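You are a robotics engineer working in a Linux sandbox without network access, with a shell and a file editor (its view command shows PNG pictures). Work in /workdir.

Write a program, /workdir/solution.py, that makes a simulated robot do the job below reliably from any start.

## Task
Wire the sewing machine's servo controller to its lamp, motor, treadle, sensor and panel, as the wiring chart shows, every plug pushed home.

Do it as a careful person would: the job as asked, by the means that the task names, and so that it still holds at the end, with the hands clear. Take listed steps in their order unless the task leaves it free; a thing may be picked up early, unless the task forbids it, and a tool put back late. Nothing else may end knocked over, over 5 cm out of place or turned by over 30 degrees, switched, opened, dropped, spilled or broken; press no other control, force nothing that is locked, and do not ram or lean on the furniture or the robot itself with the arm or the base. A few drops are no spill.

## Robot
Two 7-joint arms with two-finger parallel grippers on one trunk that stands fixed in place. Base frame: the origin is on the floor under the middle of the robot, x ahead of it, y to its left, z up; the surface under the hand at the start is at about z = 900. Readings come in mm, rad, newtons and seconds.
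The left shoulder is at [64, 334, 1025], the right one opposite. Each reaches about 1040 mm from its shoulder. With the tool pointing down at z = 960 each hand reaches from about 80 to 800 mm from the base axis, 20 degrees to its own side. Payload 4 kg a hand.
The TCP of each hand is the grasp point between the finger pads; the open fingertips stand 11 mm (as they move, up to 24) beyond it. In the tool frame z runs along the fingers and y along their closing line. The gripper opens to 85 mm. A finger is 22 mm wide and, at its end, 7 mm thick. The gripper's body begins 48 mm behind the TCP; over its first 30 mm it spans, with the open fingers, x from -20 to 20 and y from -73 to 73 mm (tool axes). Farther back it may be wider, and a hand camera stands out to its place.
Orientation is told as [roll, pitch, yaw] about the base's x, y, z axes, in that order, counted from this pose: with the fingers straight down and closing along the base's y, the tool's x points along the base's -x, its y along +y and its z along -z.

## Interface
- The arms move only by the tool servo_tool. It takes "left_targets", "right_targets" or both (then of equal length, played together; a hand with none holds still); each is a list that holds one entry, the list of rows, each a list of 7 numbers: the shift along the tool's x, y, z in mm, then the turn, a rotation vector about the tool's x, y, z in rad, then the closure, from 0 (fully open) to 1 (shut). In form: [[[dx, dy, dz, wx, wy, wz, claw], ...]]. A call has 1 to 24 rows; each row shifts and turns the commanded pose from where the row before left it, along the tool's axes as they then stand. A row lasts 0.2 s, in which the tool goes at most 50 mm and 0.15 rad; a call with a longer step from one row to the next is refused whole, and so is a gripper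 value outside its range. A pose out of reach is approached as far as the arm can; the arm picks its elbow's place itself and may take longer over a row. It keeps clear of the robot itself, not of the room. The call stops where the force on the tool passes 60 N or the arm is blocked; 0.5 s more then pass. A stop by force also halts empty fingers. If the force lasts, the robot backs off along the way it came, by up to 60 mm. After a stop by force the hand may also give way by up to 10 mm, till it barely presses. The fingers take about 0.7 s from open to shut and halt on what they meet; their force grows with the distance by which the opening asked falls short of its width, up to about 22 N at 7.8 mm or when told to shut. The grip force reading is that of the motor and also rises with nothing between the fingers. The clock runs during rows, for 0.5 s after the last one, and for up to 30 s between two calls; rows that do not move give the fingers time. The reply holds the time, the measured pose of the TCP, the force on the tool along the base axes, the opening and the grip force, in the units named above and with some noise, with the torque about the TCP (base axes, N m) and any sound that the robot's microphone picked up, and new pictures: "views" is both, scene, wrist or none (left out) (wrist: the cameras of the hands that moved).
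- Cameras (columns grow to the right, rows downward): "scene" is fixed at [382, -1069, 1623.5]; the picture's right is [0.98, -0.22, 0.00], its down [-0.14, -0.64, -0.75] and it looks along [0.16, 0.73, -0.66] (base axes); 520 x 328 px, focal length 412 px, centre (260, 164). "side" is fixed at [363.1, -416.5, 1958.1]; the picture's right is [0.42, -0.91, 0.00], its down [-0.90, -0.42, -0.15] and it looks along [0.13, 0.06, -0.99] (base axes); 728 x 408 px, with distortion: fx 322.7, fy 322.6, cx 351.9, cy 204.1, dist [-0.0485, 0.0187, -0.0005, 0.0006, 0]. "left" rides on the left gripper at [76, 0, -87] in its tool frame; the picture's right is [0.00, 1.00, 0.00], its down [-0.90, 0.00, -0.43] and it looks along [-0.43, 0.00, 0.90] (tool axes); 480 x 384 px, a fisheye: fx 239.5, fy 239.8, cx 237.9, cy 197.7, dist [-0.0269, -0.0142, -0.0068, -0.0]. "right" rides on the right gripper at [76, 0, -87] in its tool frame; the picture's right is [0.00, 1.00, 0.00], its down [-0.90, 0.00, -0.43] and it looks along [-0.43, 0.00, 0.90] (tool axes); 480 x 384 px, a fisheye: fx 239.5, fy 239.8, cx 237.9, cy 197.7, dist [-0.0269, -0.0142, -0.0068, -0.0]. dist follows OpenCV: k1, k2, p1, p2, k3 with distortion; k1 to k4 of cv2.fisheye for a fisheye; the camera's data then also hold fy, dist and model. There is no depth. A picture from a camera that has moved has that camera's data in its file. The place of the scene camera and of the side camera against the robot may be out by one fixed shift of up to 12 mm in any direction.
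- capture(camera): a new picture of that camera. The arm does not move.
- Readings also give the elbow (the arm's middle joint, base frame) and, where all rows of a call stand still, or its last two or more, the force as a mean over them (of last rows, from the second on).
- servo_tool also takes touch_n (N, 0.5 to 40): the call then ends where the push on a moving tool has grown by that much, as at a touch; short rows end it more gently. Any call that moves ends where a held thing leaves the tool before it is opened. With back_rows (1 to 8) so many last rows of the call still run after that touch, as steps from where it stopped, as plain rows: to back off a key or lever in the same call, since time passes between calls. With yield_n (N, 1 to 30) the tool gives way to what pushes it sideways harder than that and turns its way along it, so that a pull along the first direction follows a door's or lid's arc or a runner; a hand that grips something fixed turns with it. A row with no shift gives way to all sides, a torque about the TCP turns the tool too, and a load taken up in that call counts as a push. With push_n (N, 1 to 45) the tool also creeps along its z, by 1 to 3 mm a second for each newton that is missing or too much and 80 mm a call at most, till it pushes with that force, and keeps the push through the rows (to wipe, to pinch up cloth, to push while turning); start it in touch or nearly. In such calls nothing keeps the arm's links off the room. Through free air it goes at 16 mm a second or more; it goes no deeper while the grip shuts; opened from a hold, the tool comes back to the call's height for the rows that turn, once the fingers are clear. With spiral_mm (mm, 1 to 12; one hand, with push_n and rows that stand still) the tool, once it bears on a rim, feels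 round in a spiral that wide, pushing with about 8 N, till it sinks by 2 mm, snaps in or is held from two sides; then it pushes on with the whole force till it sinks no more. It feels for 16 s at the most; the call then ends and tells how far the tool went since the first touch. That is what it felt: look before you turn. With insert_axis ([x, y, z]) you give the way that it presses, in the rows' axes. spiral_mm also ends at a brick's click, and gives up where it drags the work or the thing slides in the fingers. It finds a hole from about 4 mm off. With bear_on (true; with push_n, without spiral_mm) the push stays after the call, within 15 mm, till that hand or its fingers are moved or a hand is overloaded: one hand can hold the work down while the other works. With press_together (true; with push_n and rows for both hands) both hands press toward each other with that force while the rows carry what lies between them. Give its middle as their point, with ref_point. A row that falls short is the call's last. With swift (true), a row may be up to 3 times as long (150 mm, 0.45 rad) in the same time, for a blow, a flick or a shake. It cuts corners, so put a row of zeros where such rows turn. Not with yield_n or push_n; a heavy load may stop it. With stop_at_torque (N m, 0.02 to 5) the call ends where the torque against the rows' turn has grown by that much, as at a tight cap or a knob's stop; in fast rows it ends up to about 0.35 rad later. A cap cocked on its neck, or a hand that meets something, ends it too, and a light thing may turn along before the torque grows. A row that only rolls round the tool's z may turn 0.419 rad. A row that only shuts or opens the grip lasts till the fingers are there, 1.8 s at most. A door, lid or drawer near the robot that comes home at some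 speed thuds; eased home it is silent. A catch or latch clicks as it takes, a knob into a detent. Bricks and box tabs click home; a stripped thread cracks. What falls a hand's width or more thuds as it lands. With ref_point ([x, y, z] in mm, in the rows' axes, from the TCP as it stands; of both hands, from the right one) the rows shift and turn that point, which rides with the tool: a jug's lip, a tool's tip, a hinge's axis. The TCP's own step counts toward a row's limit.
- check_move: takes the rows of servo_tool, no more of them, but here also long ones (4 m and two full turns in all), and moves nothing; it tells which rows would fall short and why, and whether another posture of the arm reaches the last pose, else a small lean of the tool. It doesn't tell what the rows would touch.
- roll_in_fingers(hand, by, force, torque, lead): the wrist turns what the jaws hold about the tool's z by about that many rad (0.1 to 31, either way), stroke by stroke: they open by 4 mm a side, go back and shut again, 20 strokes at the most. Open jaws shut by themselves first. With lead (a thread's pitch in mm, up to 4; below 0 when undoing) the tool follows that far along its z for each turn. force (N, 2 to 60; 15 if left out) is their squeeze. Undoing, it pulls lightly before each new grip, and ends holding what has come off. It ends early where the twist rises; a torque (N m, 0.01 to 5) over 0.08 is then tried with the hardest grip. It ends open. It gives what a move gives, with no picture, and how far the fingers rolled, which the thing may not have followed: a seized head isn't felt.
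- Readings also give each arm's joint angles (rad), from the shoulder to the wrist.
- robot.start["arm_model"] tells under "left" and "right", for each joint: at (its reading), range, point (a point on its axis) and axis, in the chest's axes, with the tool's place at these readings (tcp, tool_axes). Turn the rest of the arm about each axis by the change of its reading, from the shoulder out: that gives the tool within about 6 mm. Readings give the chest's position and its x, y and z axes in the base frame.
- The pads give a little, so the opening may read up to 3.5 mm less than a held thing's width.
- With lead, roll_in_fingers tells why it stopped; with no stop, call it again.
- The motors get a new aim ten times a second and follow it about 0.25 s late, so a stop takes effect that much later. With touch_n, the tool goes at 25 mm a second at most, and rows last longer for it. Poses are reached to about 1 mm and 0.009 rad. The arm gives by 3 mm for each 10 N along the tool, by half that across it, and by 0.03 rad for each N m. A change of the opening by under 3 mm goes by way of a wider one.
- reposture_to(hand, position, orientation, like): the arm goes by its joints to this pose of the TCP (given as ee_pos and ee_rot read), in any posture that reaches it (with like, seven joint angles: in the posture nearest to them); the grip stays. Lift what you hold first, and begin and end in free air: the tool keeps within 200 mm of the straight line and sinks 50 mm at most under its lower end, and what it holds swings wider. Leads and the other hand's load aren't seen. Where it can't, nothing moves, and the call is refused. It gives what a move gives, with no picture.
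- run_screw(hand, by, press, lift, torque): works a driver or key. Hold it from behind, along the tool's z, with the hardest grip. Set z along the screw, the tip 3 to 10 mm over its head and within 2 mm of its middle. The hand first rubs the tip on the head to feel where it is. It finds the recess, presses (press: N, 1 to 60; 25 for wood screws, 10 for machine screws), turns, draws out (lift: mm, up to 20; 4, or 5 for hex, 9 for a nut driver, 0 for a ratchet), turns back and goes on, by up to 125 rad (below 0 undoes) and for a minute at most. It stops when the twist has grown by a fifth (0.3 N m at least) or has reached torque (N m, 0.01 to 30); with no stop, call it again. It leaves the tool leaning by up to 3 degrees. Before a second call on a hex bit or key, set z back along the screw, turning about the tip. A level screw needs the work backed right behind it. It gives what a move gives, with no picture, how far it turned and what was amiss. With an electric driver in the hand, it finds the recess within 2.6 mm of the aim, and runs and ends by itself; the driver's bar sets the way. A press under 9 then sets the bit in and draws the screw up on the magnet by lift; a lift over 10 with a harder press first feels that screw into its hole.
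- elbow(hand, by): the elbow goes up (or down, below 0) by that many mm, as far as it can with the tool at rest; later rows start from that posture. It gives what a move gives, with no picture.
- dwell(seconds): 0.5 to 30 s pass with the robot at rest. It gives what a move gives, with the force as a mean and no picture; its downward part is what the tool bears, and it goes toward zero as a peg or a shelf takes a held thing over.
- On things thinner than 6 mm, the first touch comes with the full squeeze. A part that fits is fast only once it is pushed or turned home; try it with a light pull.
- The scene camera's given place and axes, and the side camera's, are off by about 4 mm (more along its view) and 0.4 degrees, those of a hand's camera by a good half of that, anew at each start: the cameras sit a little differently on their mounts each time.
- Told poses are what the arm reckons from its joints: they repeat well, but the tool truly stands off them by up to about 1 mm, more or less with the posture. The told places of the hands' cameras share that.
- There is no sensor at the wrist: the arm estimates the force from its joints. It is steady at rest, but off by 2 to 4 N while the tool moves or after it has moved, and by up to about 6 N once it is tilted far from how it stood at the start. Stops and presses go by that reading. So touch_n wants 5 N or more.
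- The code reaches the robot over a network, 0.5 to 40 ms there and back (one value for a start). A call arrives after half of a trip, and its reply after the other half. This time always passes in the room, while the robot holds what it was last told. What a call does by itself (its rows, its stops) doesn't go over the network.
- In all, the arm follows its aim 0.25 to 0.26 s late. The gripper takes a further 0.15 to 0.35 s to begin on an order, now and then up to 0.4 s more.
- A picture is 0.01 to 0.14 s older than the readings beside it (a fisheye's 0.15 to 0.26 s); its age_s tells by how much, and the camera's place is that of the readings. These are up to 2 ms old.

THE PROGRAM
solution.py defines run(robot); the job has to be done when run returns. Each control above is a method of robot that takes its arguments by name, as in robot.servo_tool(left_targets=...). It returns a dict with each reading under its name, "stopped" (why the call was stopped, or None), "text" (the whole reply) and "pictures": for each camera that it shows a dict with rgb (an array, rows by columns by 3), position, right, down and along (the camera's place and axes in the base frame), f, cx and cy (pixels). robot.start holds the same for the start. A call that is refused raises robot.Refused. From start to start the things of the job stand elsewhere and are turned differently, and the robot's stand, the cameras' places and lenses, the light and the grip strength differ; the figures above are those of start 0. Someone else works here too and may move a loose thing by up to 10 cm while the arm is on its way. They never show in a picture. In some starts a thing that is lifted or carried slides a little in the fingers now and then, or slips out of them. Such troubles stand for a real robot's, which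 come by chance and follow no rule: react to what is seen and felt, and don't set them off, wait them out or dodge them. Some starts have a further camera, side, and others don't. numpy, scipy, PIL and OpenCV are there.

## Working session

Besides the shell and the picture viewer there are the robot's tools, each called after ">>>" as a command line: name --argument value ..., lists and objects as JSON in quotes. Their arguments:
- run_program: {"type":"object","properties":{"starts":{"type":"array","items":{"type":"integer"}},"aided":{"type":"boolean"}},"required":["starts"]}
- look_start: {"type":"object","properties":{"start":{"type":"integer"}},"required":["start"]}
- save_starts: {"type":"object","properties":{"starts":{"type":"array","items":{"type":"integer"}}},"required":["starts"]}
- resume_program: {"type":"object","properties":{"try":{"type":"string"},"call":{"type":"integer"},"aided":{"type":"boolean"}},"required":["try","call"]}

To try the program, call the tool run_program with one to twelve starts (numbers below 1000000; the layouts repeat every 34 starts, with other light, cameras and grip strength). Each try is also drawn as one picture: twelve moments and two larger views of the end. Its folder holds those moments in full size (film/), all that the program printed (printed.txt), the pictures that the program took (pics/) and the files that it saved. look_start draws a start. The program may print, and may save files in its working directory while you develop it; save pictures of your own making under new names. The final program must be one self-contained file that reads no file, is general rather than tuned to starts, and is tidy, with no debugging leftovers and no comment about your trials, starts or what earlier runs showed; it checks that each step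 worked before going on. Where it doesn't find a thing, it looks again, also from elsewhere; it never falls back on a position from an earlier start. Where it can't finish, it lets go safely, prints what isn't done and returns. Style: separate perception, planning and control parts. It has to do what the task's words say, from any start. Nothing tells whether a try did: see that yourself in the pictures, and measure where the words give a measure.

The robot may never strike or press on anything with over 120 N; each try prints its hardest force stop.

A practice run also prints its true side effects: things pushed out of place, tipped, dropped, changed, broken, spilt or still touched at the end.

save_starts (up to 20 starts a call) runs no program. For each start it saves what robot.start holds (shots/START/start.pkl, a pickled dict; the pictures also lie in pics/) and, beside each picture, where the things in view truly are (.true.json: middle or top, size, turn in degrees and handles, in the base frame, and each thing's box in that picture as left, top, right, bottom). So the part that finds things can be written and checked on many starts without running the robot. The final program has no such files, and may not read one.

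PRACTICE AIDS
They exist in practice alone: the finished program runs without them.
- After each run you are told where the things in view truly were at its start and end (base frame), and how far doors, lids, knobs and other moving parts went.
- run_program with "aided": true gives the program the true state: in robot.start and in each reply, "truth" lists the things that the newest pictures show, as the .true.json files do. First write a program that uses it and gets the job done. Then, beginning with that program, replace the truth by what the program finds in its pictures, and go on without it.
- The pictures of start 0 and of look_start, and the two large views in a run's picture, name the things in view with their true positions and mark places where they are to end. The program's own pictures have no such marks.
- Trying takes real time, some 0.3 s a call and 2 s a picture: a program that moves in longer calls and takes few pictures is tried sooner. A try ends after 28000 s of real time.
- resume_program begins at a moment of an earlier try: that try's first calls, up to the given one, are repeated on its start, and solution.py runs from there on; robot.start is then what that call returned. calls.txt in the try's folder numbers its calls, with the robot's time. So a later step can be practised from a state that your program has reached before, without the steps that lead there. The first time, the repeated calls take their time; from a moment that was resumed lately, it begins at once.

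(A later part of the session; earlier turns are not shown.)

```bash
cd /workdir && md5sum solution.py && wc -l solution.py && ls runs | tail -15 && ls runs/020_start102* 2>/dev/null | head -20
```

```text
a792d3eeedf5f4ccac8951815abd3ffd  solution.py
1605 solution.py
019_start47
019_start48
019_start50
020_start102
020_start103
020_start104
020_start108
020_start110
020_start112
020_start113
020_start115
020_start117
020_start119
020_start120
020_start121
calls.txt
film
film.png
pics
printed.txt
solution.py
```

View /workdir/runs/020_start102/film.png

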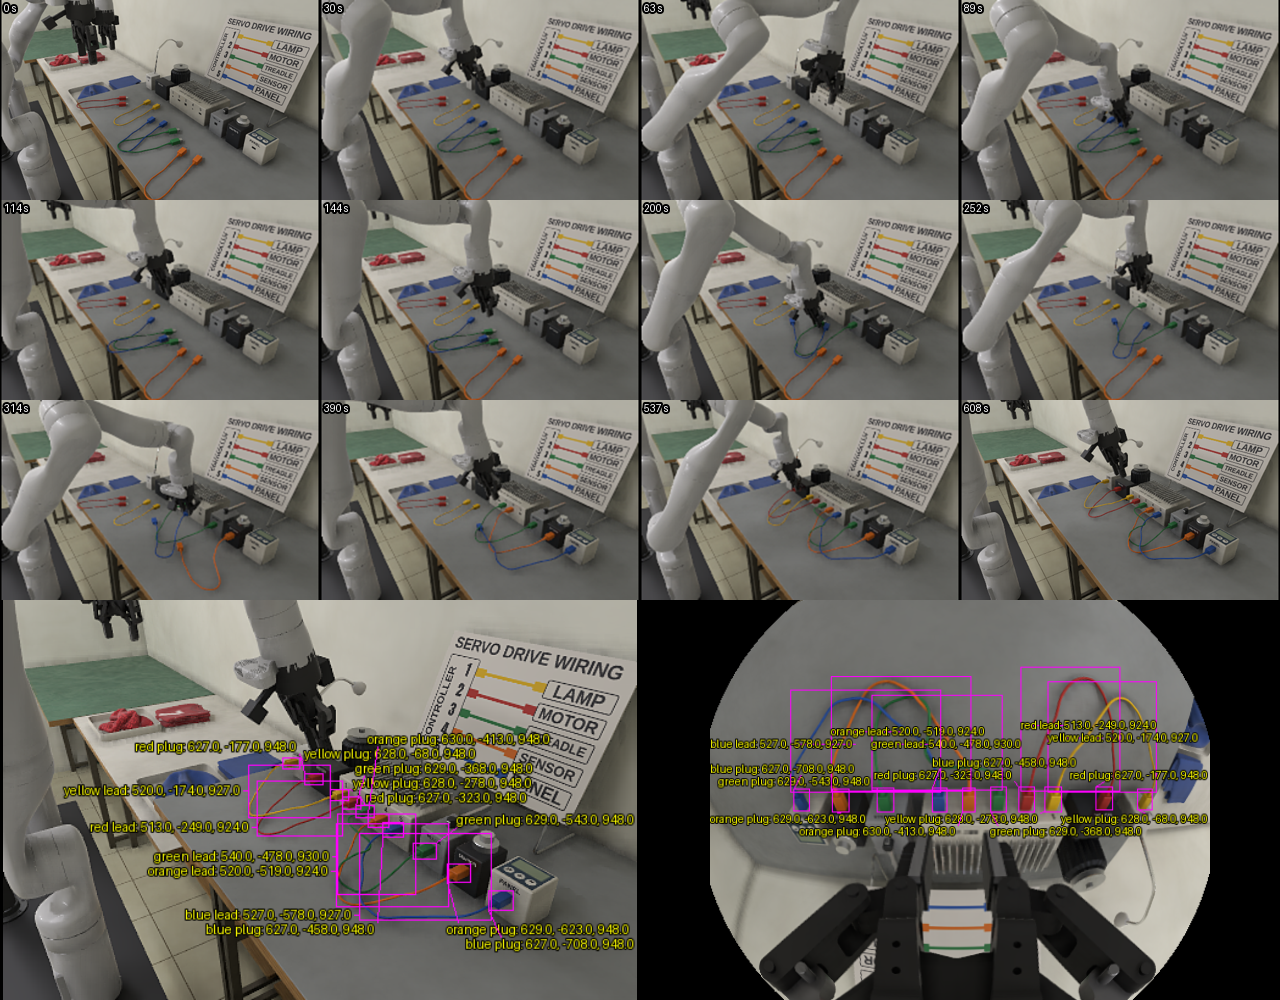

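```bash
cd /workdir && for d in runs/020_start*; do echo "== $d"; tail -4 $d/printed.txt | cut -c1-250; wc -l < $d/calls.txt; done
```

```text
== runs/020_start102
All plugs are home.
481
== runs/020_start103
All plugs are home.
443
== runs/020_start104
All plugs are home.
492
== runs/020_start108
All plugs are home.
426
== runs/020_start110
All plugs are home.
505
== runs/020_start112
All plugs are home.
450
== runs/020_start113
All plugs are home.
446
== runs/020_start115
All plugs are home.
458
== runs/020_start117
All plugs are home.
532
== runs/020_start119
All plugs are home.
427
== runs/020_start120
All plugs are home.
408
== runs/020_start121
All plugs are home.
496
```

>>> run_program --starts '[105,106,107,109,111,114,116,118,123,125,126]'

```text
start 105: the program ran to its end; ended at 541 s after 440 calls; force stops 0; side effects: none; picture: runs/021_start105/film.png
truly, at the start (base frame, mm): yellow lead middle [362.0, -57.0, 903.0]; yellow plug middle [481.0, -91.0, 908.0], turned -120.0 degrees; yellow plug middle [451.0, -143.0, 908.0], turned -120.0 degrees; red lead middle [390.0, 73.0, 903.0]; red plug middle [509.0, 37.0, 908.0], turned -121.0 degrees; red plug middle [478.0, -15.0, 908.0], turned -121.0 degrees; green lead middle [356.0, -403.0, 903.0]; green plug middle [468.0, -344.0, 908.0], turned -76.0 degrees; green plug middle [483.0, -402.0, 908.0], turned -76.0 degrees; orange lead middle [416.0, -608.0, 903.0]; orange plug middle [506.0, -518.0, 908.0], turned -59.0 degrees; orange plug middle [537.0, -569.0, 908.0], turned -59.0 degrees; blue lead middle [414.0, -203.0, 903.0]; blue plug middle [528.0, -146.0, 908.0], turned -84.0 degrees; blue plug middle [535.0, -206.0, 908.0], turned -84.0 degrees
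truly, at the end (base frame, mm): yellow lead middle [470.0, -73.0, 925.0]; yellow plug middle [578.0, 32.0, 948.0], turned -90.0 degrees; yellow plug middle [578.0, -178.0, 948.0], turned -90.0 degrees; red lead middle [463.0, -153.0, 924.0]; red plug middle [577.0, -78.0, 948.0], turned -89.0 degrees; red plug middle [577.0, -222.0, 948.0], turned -91.0 degrees; green lead middle [465.0, -355.0, 925.0]; green plug middle [579.0, -268.0, 948.0], turned -90.0 degrees; green plug middle [579.0, -442.0, 948.0], turned -91.0 degrees; orange lead middle [478.0, -432.0, 928.0]; orange plug middle [580.0, -313.0, 948.0], turned -89.0 degrees; orange plug middle [580.0, -523.0, 948.0], turned -90.0 degrees; blue lead middle [477.0, -481.0, 925.0]; blue plug middle [577.0, -358.0, 948.0], turned -91.0 degrees; blue plug middle [577.0, -607.0, 949.0], turned -91.0 degrees
All plugs are home.

start 106: the program ran to its end; ended at 530 s after 456 calls; force stops 0; side effects: none; picture: runs/021_start106/film.png
truly, at the start (base frame, mm): yellow lead middle [364.0, -237.0, 903.0]; yellow plug middle [467.0, -166.0, 908.0], turned -70.0 degrees; yellow plug middle [488.0, -223.0, 908.0], turned -70.0 degrees; red lead middle [325.0, -18.0, 903.0]; red plug middle [446.0, -50.0, 908.0], turned -119.0 degrees; red plug middle [417.0, -102.0, 908.0], turned -119.0 degrees; green lead middle [361.0, -477.0, 903.0]; green plug middle [468.0, -410.0, 908.0], turned -72.0 degrees; green plug middle [487.0, -467.0, 908.0], turned -72.0 degrees; orange lead middle [358.0, -610.0, 903.0]; orange plug middle [483.0, -591.0, 908.0], turned -95.0 degrees; orange plug middle [478.0, -651.0, 908.0], turned -95.0 degrees; blue lead middle [284.0, -290.0, 904.0]; blue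 plug middle [408.0, -275.0, 908.0], turned -97.0 degrees; blue plug middle [400.0, -335.0, 908.0], turned -97.0 degrees
truly, at the end (base frame, mm): yellow lead middle [420.0, -124.0, 928.0]; yellow plug middle [527.0, -18.0, 949.0], turned -90.0 degrees; yellow plug middle [527.0, -228.0, 948.0], turned -90.0 degrees; red lead middle [413.0, -200.0, 925.0]; red plug middle [527.0, -128.0, 949.0], turned -90.0 degrees; red plug middle [527.0, -272.0, 948.0], turned -91.0 degrees; green lead middle [416.0, -407.0, 925.0]; green plug middle [529.0, -318.0, 948.0], turned -90.0 degrees; green plug middle [529.0, -493.0, 948.0], turned -90.0 degrees; orange lead middle [420.0, -466.0, 925.0]; orange plug middle [530.0, -363.0, 948.0], turned -90.0 degrees; orange plug middle [529.0, -572.0, 948.0], turned -90.0 degrees; blue lead middle [426.0, -532.0, 928.0]; blue plug middle [527.0, -408.0, 948.0], turned -90.0 degrees; blue plug middle [527.0, -657.0, 948.0], turned -91.0 degrees
All plugs are home.

start 107: the program ran to its end; ended at 552 s after 457 calls; force stops 0; side effects: none; picture: runs/021_start107/film.png
truly, at the start (base frame, mm): yellow lead middle [329.0, -100.0, 903.0]; yellow plug middle [452.0, -84.0, 908.0], turned -97.0 degrees; yellow plug middle [446.0, -143.0, 908.0], turned -97.0 degrees; red lead middle [351.0, 9.0, 903.0]; red plug middle [475.0, 24.0, 908.0], turned -97.0 degrees; red plug middle [467.0, -36.0, 908.0], turned -97.0 degrees; green lead middle [310.0, -340.0, 903.0]; green plug middle [436.0, -345.0, 908.0], turned -106.0 degrees; green plug middle [420.0, -403.0, 908.0], turned -106.0 degrees; orange lead middle [329.0, -561.0, 903.0]; orange plug middle [423.0, -476.0, 908.0], turned -62.0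 degrees; orange plug middle [452.0, -529.0, 908.0], turned -62.0 degrees; blue lead middle [352.0, -258.0, 903.0]; blue plug middle [471.0, -220.0, 908.0], turned -86.0 degrees; blue plug middle [474.0, -280.0, 908.0], turned -86.0 degrees
truly, at the end (base frame, mm): yellow lead middle [420.0, -73.0, 926.0]; yellow plug middle [527.0, 32.0, 949.0], turned -90.0 degrees; yellow plug middle [527.0, -178.0, 948.0], turned -90.0 degrees; red lead middle [413.0, -155.0, 925.0]; red plug middle [527.0, -78.0, 948.0], turned -88.0 degrees; red plug middle [527.0, -222.0, 948.0], turned -90.0 degrees; green lead middle [416.0, -351.0, 923.0]; green plug middle [529.0, -267.0, 948.0], turned -92.0 degrees; green plug middle [529.0, -443.0, 948.0], turned -91.0 degrees; orange lead middle [420.0, -419.0, 924.0]; orange plug middle [529.0, -313.0, 948.0], turned -89.0 degrees; orange plug middle [529.0, -523.0, 948.0], turned -90.0 degrees; blue lead middle [427.0, -485.0, 926.0]; blue plug middle [527.0, -358.0, 949.0], turned -90.0 degrees; blue plug middle [527.0, -606.0, 948.0], turned -94.0 degrees
All plugs are home.

start 109: the program ran to its end; ended at 511 s after 418 calls; force stops 0; side effects: none; picture: runs/021_start109/film.png
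truly, at the start (base frame, mm): yellow lead middle [438.0, -121.0, 903.0]; yellow plug middle [562.0, -138.0, 908.0], turned -112.0 degrees; yellow plug middle [539.0, -194.0, 908.0], turned -112.0 degrees; red lead middle [433.0, 37.0, 903.0]; red plug middle [551.0, 77.0, 908.0], turned -85.0 degrees; red plug middle [556.0, 17.0, 908.0], turned -85.0 degrees; green lead middle [477.0, -371.0, 903.0]; green plug middle [601.0, -338.0, 908.0], turned -92.0 degrees; green plug middle [598.0, -398.0, 908.0], turned -92.0 degrees; orange lead middle [442.0, -555.0, 903.0]; orange plug middle [532.0, -466.0, 908.0], turned -59.0 degrees; orange plug middle [563.0, -518.0, 908.0], turned -59.0 degrees; blue lead middle [398.0, -258.0, 903.0]; blue plug middle [522.0, -265.0, 908.0], turned -107.0 degrees; blue plug middle [504.0, -322.0, 908.0], turned -107.0 degrees
truly, at the end (base frame, mm): yellow lead middle [520.0, -77.0, 925.0]; yellow plug middle [627.0, 32.0, 948.0], turned -88.0 degrees; yellow plug middle [627.0, -178.0, 948.0], turned -90.0 degrees; red lead middle [513.0, -149.0, 926.0]; red plug middle [627.0, -77.0, 949.0], turned -90.0 degrees; red plug middle [627.0, -222.0, 948.0], turned -92.0 degrees; green lead middle [516.0, -358.0, 925.0]; green plug middle [629.0, -267.0, 948.0], turned -90.0 degrees; green plug middle [629.0, -442.0, 948.0], turned -91.0 degrees; orange lead middle [520.0, -420.0, 925.0]; orange plug middle [629.0, -313.0, 948.0], turned -89.0 degrees; orange plug middle [630.0, -523.0, 948.0], turned -90.0 degrees; blue lead middle [526.0, -479.0, 927.0]; blue plug middle [627.0, -358.0, 948.0], turned -90.0 degrees; blue plug middle [627.0, -607.0, 948.0], turned -92.0 degrees
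All plugs are home.

start 111: the program ran to its end; ended at 527 s after 438 calls; force stops 0; side effects: none; picture: runs/021_start111/film.png
truly, at the start (base frame, mm): yellow lead middle [459.0, -92.0, 903.0]; yellow plug middle [579.0, -113.0, 908.0], turned -116.0 degrees; yellow plug middle [559.0, -170.0, 908.0], turned -114.0 degrees; red lead middle [398.0, 0.0, 903.0]; red plug middle [527.0, 20.0, 908.0], turned -88.0 degrees; red plug middle [510.0, -27.0, 908.0], turned -88.0 degrees; green lead middle [421.0, -417.0, 903.0]; green plug middle [540.0, -382.0, 908.0], turned -84.0 degrees; green plug middle [546.0, -442.0, 908.0], turned -84.0 degrees; orange lead middle [372.0, -548.0, 903.0]; orange plug middle [465.0, -463.0, 908.0], turned -61.0 degrees; orange plug middle [494.0, -516.0, 908.0], turned -61.0 degrees; blue lead middle [391.0, -205.0, 903.0]; blue plug middle [514.0, -225.0, 908.0], turned -113.0 degrees; blue plug middle [490.0, -280.0, 908.0], turned -113.0 degrees; cone of thread middle [100.0, -620.0, 908.0], turned -90.0 degrees
truly, at the end (base frame, mm): yellow lead middle [523.0, -89.0, 927.0]; yellow plug middle [628.0, 32.0, 948.0], turned -90.0 degrees; yellow plug middle [628.0, -178.0, 948.0], turned -90.0 degrees; red lead middle [516.0, -136.0, 926.0]; red plug middle [627.0, -78.0, 948.0], turned -90.0 degrees; red plug middle [627.0, -223.0, 948.0], turned -90.0 degrees; green lead middle [516.0, -353.0, 924.0]; green plug middle [629.0, -268.0, 948.0], turned -90.0 degrees; green plug middle [629.0, -443.0, 948.0], turned -90.0 degrees; orange lead middle [520.0, -417.0, 925.0]; orange plug middle [630.0, -313.0, 948.0], turned -90.0 degrees; orange plug middle [630.0, -523.0, 948.0],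 turned -90.0 degrees; blue lead middle [526.0, -482.0, 928.0]; blue plug middle [627.0, -358.0, 949.0], turned -90.0 degrees; blue plug middle [627.0, -607.0, 948.0], turned -91.0 degrees
All plugs are home.

start 114: the program ran to its end; ended at 523 s after 421 calls; force stops 0; side effects: none; picture: runs/021_start114/film.png
truly, at the start (base frame, mm): yellow lead middle [454.0, -139.0, 903.0]; yellow plug middle [576.0, -164.0, 908.0], turned -116.0 degrees; yellow plug middle [550.0, -218.0, 908.0], turned -116.0 degrees; red lead middle [443.0, 4.0, 903.0]; red plug middle [566.0, 21.0, 908.0], turned -96.0 degrees; red plug middle [560.0, -39.0, 908.0], turned -96.0 degrees; green lead middle [461.0, -478.0, 903.0]; green plug middle [566.0, -408.0, 908.0], turned -68.0 degrees; green plug middle [586.0, -463.0, 908.0], turned -76.0 degrees; orange lead middle [413.0, -572.0, 903.0]; orange plug middle [525.0, -563.0, 908.0], turned -107.0 degrees; orange plug middle [540.0, -627.0, 908.0], turned -108.0 degrees; blue lead middle [426.0, -333.0, 903.0]; blue plug middle [536.0, -274.0, 908.0], turned -76.0 degrees; blue plug middle [550.0, -332.0, 908.0], turned -76.0 degrees
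truly, at the end (base frame, mm): yellow lead middle [521.0, -127.0, 924.0]; yellow plug middle [628.0, -18.0, 948.0], turned -89.0 degrees; yellow plug middle [627.0, -228.0, 948.0], turned -90.0 degrees; red lead middle [513.0, -200.0, 925.0]; red plug middle [627.0, -127.0, 948.0], turned -90.0 degrees; red plug middle [627.0, -272.0, 948.0], turned -91.0 degrees; green lead middle [537.0, -430.0, 929.0]; green plug middle [629.0, -318.0, 948.0], turned -89.0 degrees; green plug middle [629.0, -493.0, 948.0], turned -90.0 degrees; orange lead middle [521.0, -470.0, 923.0]; orange plug middle [630.0, -363.0, 948.0], turned -89.0 degrees; orange plug middle [630.0, -573.0, 948.0], turned -90.0 degrees; blue lead middle [528.0, -524.0, 926.0]; blue plug middle [627.0, -408.0, 948.0], turned -90.0 degrees; blue plug middle [627.0, -657.0, 948.0], turned -91.0 degrees
All plugs are home.

start 116: the program ran to its end; ended at 539 s after 439 calls; force stops 0; side effects: none; picture: runs/021_start116/film.png
truly, at the start (base frame, mm): yellow lead middle [340.0, -159.0, 905.0]; yellow plug middle [462.0, -138.0, 908.0], turned -93.0 degrees; yellow plug middle [460.0, -194.0, 908.0], turned -92.0 degrees; red lead middle [378.0, -90.0, 903.0]; red plug middle [468.0, -3.0, 908.0], turned -59.0 degrees; red plug middle [497.0, -55.0, 908.0], turned -62.0 degrees; green lead middle [327.0, -490.0, 903.0]; green plug middle [428.0, -414.0, 908.0], turned -67.0 degrees; green plug middle [451.0, -469.0, 908.0], turned -67.0 degrees; orange lead middle [325.0, -577.0, 903.0]; orange plug middle [445.0, -536.0, 908.0], turned -85.0 degrees; orange plug middle [451.0, -595.0, 908.0], turned -85.0 degrees; blue lead middle [347.0, -359.0, 903.0]; blue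 plug middle [441.0, -277.0, 908.0], turned -63.0 degrees; blue plug middle [468.0, -330.0, 908.0], turned -63.0 degrees
truly, at the end (base frame, mm): yellow lead middle [472.0, -137.0, 927.0]; yellow plug middle [577.0, -18.0, 948.0], turned -90.0 degrees; yellow plug middle [578.0, -227.0, 948.0], turned -90.0 degrees; red lead middle [466.0, -184.0, 927.0]; red plug middle [577.0, -127.0, 949.0], turned -90.0 degrees; red plug middle [577.0, -272.0, 948.0], turned -91.0 degrees; green lead middle [466.0, -405.0, 924.0]; green plug middle [579.0, -318.0, 948.0], turned -90.0 degrees; green plug middle [579.0, -493.0, 948.0], turned -90.0 degrees; orange lead middle [470.0, -467.0, 925.0]; orange plug middle [580.0, -363.0, 948.0], turned -90.0 degrees; orange plug middle [580.0, -572.0, 948.0], turned -90.0 degrees; blue lead middle [476.0, -532.0, 927.0]; blue plug middle [577.0, -408.0, 948.0], turned -90.0 degrees; blue plug middle [577.0, -657.0, 948.0], turned -91.0 degrees
All plugs are home.

start 118: the program ran to its end; ended at 520 s after 415 calls; force stops 0; side effects: none; picture: runs/021_start118/film.png
truly, at the start (base frame, mm): yellow lead middle [401.0, -186.0, 904.0]; yellow plug middle [507.0, -120.0, 908.0], turned -73.0 degrees; yellow plug middle [525.0, -178.0, 908.0], turned -74.0 degrees; red lead middle [397.0, 37.0, 903.0]; red plug middle [520.0, 59.0, 908.0], turned -94.0 degrees; red plug middle [515.0, -1.0, 908.0], turned -94.0 degrees; green lead middle [399.0, -394.0, 903.0]; green plug middle [513.0, -338.0, 908.0], turned -78.0 degrees; green plug middle [525.0, -397.0, 908.0], turned -78.0 degrees; orange lead middle [391.0, -523.0, 903.0]; orange plug middle [517.0, -529.0, 908.0], turned -107.0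 degrees; orange plug middle [500.0, -587.0, 908.0], turned -107.0 degrees; blue lead middle [430.0, -221.0, 903.0]; blue plug middle [556.0, -231.0, 908.0], turned -109.0 degrees; blue plug middle [532.0, -287.0, 908.0], turned -102.0 degrees
truly, at the end (base frame, mm): yellow lead middle [520.0, -73.0, 926.0]; yellow plug middle [628.0, 32.0, 948.0], turned -90.0 degrees; yellow plug middle [628.0, -177.0, 948.0], turned -90.0 degrees; red lead middle [513.0, -150.0, 926.0]; red plug middle [627.0, -77.0, 949.0], turned -90.0 degrees; red plug middle [627.0, -222.0, 948.0], turned -90.0 degrees; green lead middle [516.0, -355.0, 925.0]; green plug middle [629.0, -268.0, 948.0], turned -89.0 degrees; green plug middle [629.0, -442.0, 948.0], turned -91.0 degrees; orange lead middle [526.0, -430.0, 927.0]; orange plug middle [630.0, -313.0, 948.0], turned -89.0 degrees; orange plug middle [630.0, -522.0, 948.0], turned -90.0 degrees; blue lead middle [527.0, -477.0, 925.0]; blue plug middle [627.0, -358.0, 948.0], turned -90.0 degrees; blue plug middle [627.0, -607.0, 949.0], turned -91.0 degrees
All plugs are home.

start 123: the program ran to its end; ended at 564 s after 447 calls; force stops 0; side effects: none; picture: runs/021_start123/film.png
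truly, at the start (base frame, mm): yellow lead middle [476.0, -217.0, 910.0]; yellow plug middle [553.0, -120.0, 908.0], turned -55.0 degrees; yellow plug middle [588.0, -169.0, 908.0], turned -55.0 degrees; red lead middle [472.0, -4.0, 903.0]; red plug middle [592.0, 27.0, 908.0], turned -90.0 degrees; red plug middle [592.0, -33.0, 908.0], turned -90.0 degrees; green lead middle [376.0, -339.0, 903.0]; green plug middle [501.0, -358.0, 908.0], turned -113.0 degrees; green plug middle [478.0, -414.0, 908.0], turned -113.0 degrees; orange lead middle [428.0, -536.0, 903.0]; orange plug middle [554.0, -542.0, 908.0], turned -107.0 degrees; orange plug middle [537.0, -600.0, 908.0], turned -107.0 degrees; blue lead middle [390.0, -182.0, 903.0]; blue plug middle [514.0, -201.0, 908.0], turned -112.0 degrees; blue plug middle [491.0, -256.0, 908.0], turned -112.0 degrees
truly, at the end (base frame, mm): yellow lead middle [520.0, -76.0, 931.0]; yellow plug middle [628.0, 32.0, 948.0], turned -90.0 degrees; yellow plug middle [628.0, -178.0, 948.0], turned -90.0 degrees; red lead middle [513.0, -146.0, 923.0]; red plug middle [627.0, -78.0, 948.0], turned -90.0 degrees; red plug middle [627.0, -222.0, 947.0], turned -92.0 degrees; green lead middle [516.0, -358.0, 925.0]; green plug middle [629.0, -268.0, 948.0], turned -89.0 degrees; green plug middle [629.0, -443.0, 948.0], turned -90.0 degrees; orange lead middle [520.0, -417.0, 925.0]; orange plug middle [630.0, -313.0, 948.0], turned -90.0 degrees; orange plug middle [630.0, -523.0, 948.0], turned -90.0 degrees; blue lead middle [526.0, -482.0, 928.0]; blue plug middle [627.0, -358.0, 948.0], turned -90.0 degrees; blue plug middle [627.0, -607.0, 948.0], turned -91.0 degrees
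All plugs are home.

start 125: the program ran to its end; ended at 638 s after 524 calls; force stops 0; side effects: none; picture: runs/021_start125/film.png
truly, at the start (base frame, mm): yellow lead middle [352.0, -90.0, 904.0]; yellow plug middle [474.0, -115.0, 908.0], turned -114.0 degrees; yellow plug middle [449.0, -169.0, 908.0], turned -115.0 degrees; red lead middle [377.0, -43.0, 904.0]; red plug middle [489.0, 4.0, 908.0], turned -82.0 degrees; red plug middle [503.0, -55.0, 908.0], turned -86.0 degrees; green lead middle [406.0, -451.0, 903.0]; green plug middle [511.0, -381.0, 908.0], turned -70.0 degrees; green plug middle [532.0, -437.0, 908.0], turned -70.0 degrees; orange lead middle [319.0, -494.0, 904.0]; orange plug middle [446.0, -496.0, 908.0], turned -104.0 degrees; orange plug middle [431.0, -554.0, 908.0], turned -104.0 degrees; blue lead middle [418.0, -266.0, 903.0]; blue plug middle [526.0, -203.0, 908.0], turned -74.0 degrees; blue plug middle [543.0, -261.0, 908.0], turned -74.0 degrees; cone of thread middle [50.0, -620.0, 908.0], turned -90.0 degrees
truly, at the end (base frame, mm): yellow lead middle [470.0, -73.0, 925.0]; yellow plug middle [578.0, 33.0, 948.0], turned -90.0 degrees; yellow plug middle [578.0, -177.0, 948.0], turned -90.0 degrees; red lead middle [463.0, -149.0, 925.0]; red plug middle [577.0, -78.0, 948.0], turned -89.0 degrees; red plug middle [577.0, -222.0, 948.0], turned -90.0 degrees; green lead middle [482.0, -383.0, 927.0]; green plug middle [579.0, -268.0, 948.0], turned -90.0 degrees; green plug middle [579.0, -443.0, 948.0], turned -90.0 degrees; orange lead middle [474.0, -427.0, 924.0]; orange plug middle [580.0, -313.0, 948.0], turned -89.0 degrees; orange plug middle [580.0, -522.0, 948.0],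 turned -90.0 degrees; blue lead middle [480.0, -470.0, 924.0]; blue plug middle [577.0, -357.0, 948.0], turned -90.0 degrees; blue plug middle [577.0, -607.0, 948.0], turned -91.0 degrees
All plugs are home.

start 126: the program ran to its end; ended at 598 s after 480 calls; force stops 0; side effects: none; picture: runs/021_start126/film.png
truly, at the start (base frame, mm): yellow lead middle [448.0, -165.0, 904.0]; yellow plug middle [549.0, -90.0, 908.0], turned -68.0 degrees; yellow plug middle [571.0, -147.0, 908.0], turned -67.0 degrees; red lead middle [416.0, 47.0, 903.0]; red plug middle [537.0, 17.0, 908.0], turned -118.0 degrees; red plug middle [509.0, -36.0, 908.0], turned -118.0 degrees; green lead middle [411.0, -360.0, 903.0]; green plug middle [536.0, -375.0, 908.0], turned -111.0 degrees; green plug middle [515.0, -432.0, 908.0], turned -111.0 degrees; orange lead middle [477.0, -595.0, 903.0]; orange plug middle [599.0, -562.0, 908.0], turned -89.0 degrees; orange plug middle [601.0, -622.0, 908.0], turned -89.0 degrees; blue lead middle [456.0, -246.0, 904.0]; blue plug middle [580.0, -260.0, 908.0], turned -111.0 degrees; blue plug middle [559.0, -316.0, 908.0], turned -111.0 degrees; cone of thread middle [100.0, -620.0, 908.0], turned -90.0 degrees
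truly, at the end (base frame, mm): yellow lead middle [521.0, -81.0, 926.0]; yellow plug middle [628.0, 32.0, 948.0], turned -90.0 degrees; yellow plug middle [628.0, -178.0, 949.0], turned -90.0 degrees; red lead middle [519.0, -130.0, 926.0]; red plug middle [627.0, -77.0, 948.0], turned -90.0 degrees; red plug middle [627.0, -222.0, 948.0], turned -91.0 degrees; green lead middle [538.0, -379.0, 930.0]; green plug middle [629.0, -268.0, 948.0], turned -90.0 degrees; green plug middle [629.0, -443.0, 948.0], turned -91.0 degrees; orange lead middle [520.0, -421.0, 924.0]; orange plug middle [630.0, -313.0, 948.0], turned -89.0 degrees; orange plug middle [630.0, -523.0, 948.0], turned -90.0 degrees; blue lead middle [527.0, -477.0, 927.0]; blue plug middle [627.0, -358.0, 948.0], turned -89.0 degrees; blue plug middle [627.0, -608.0, 948.0], turned -91.0 degrees
All plugs are home.
```

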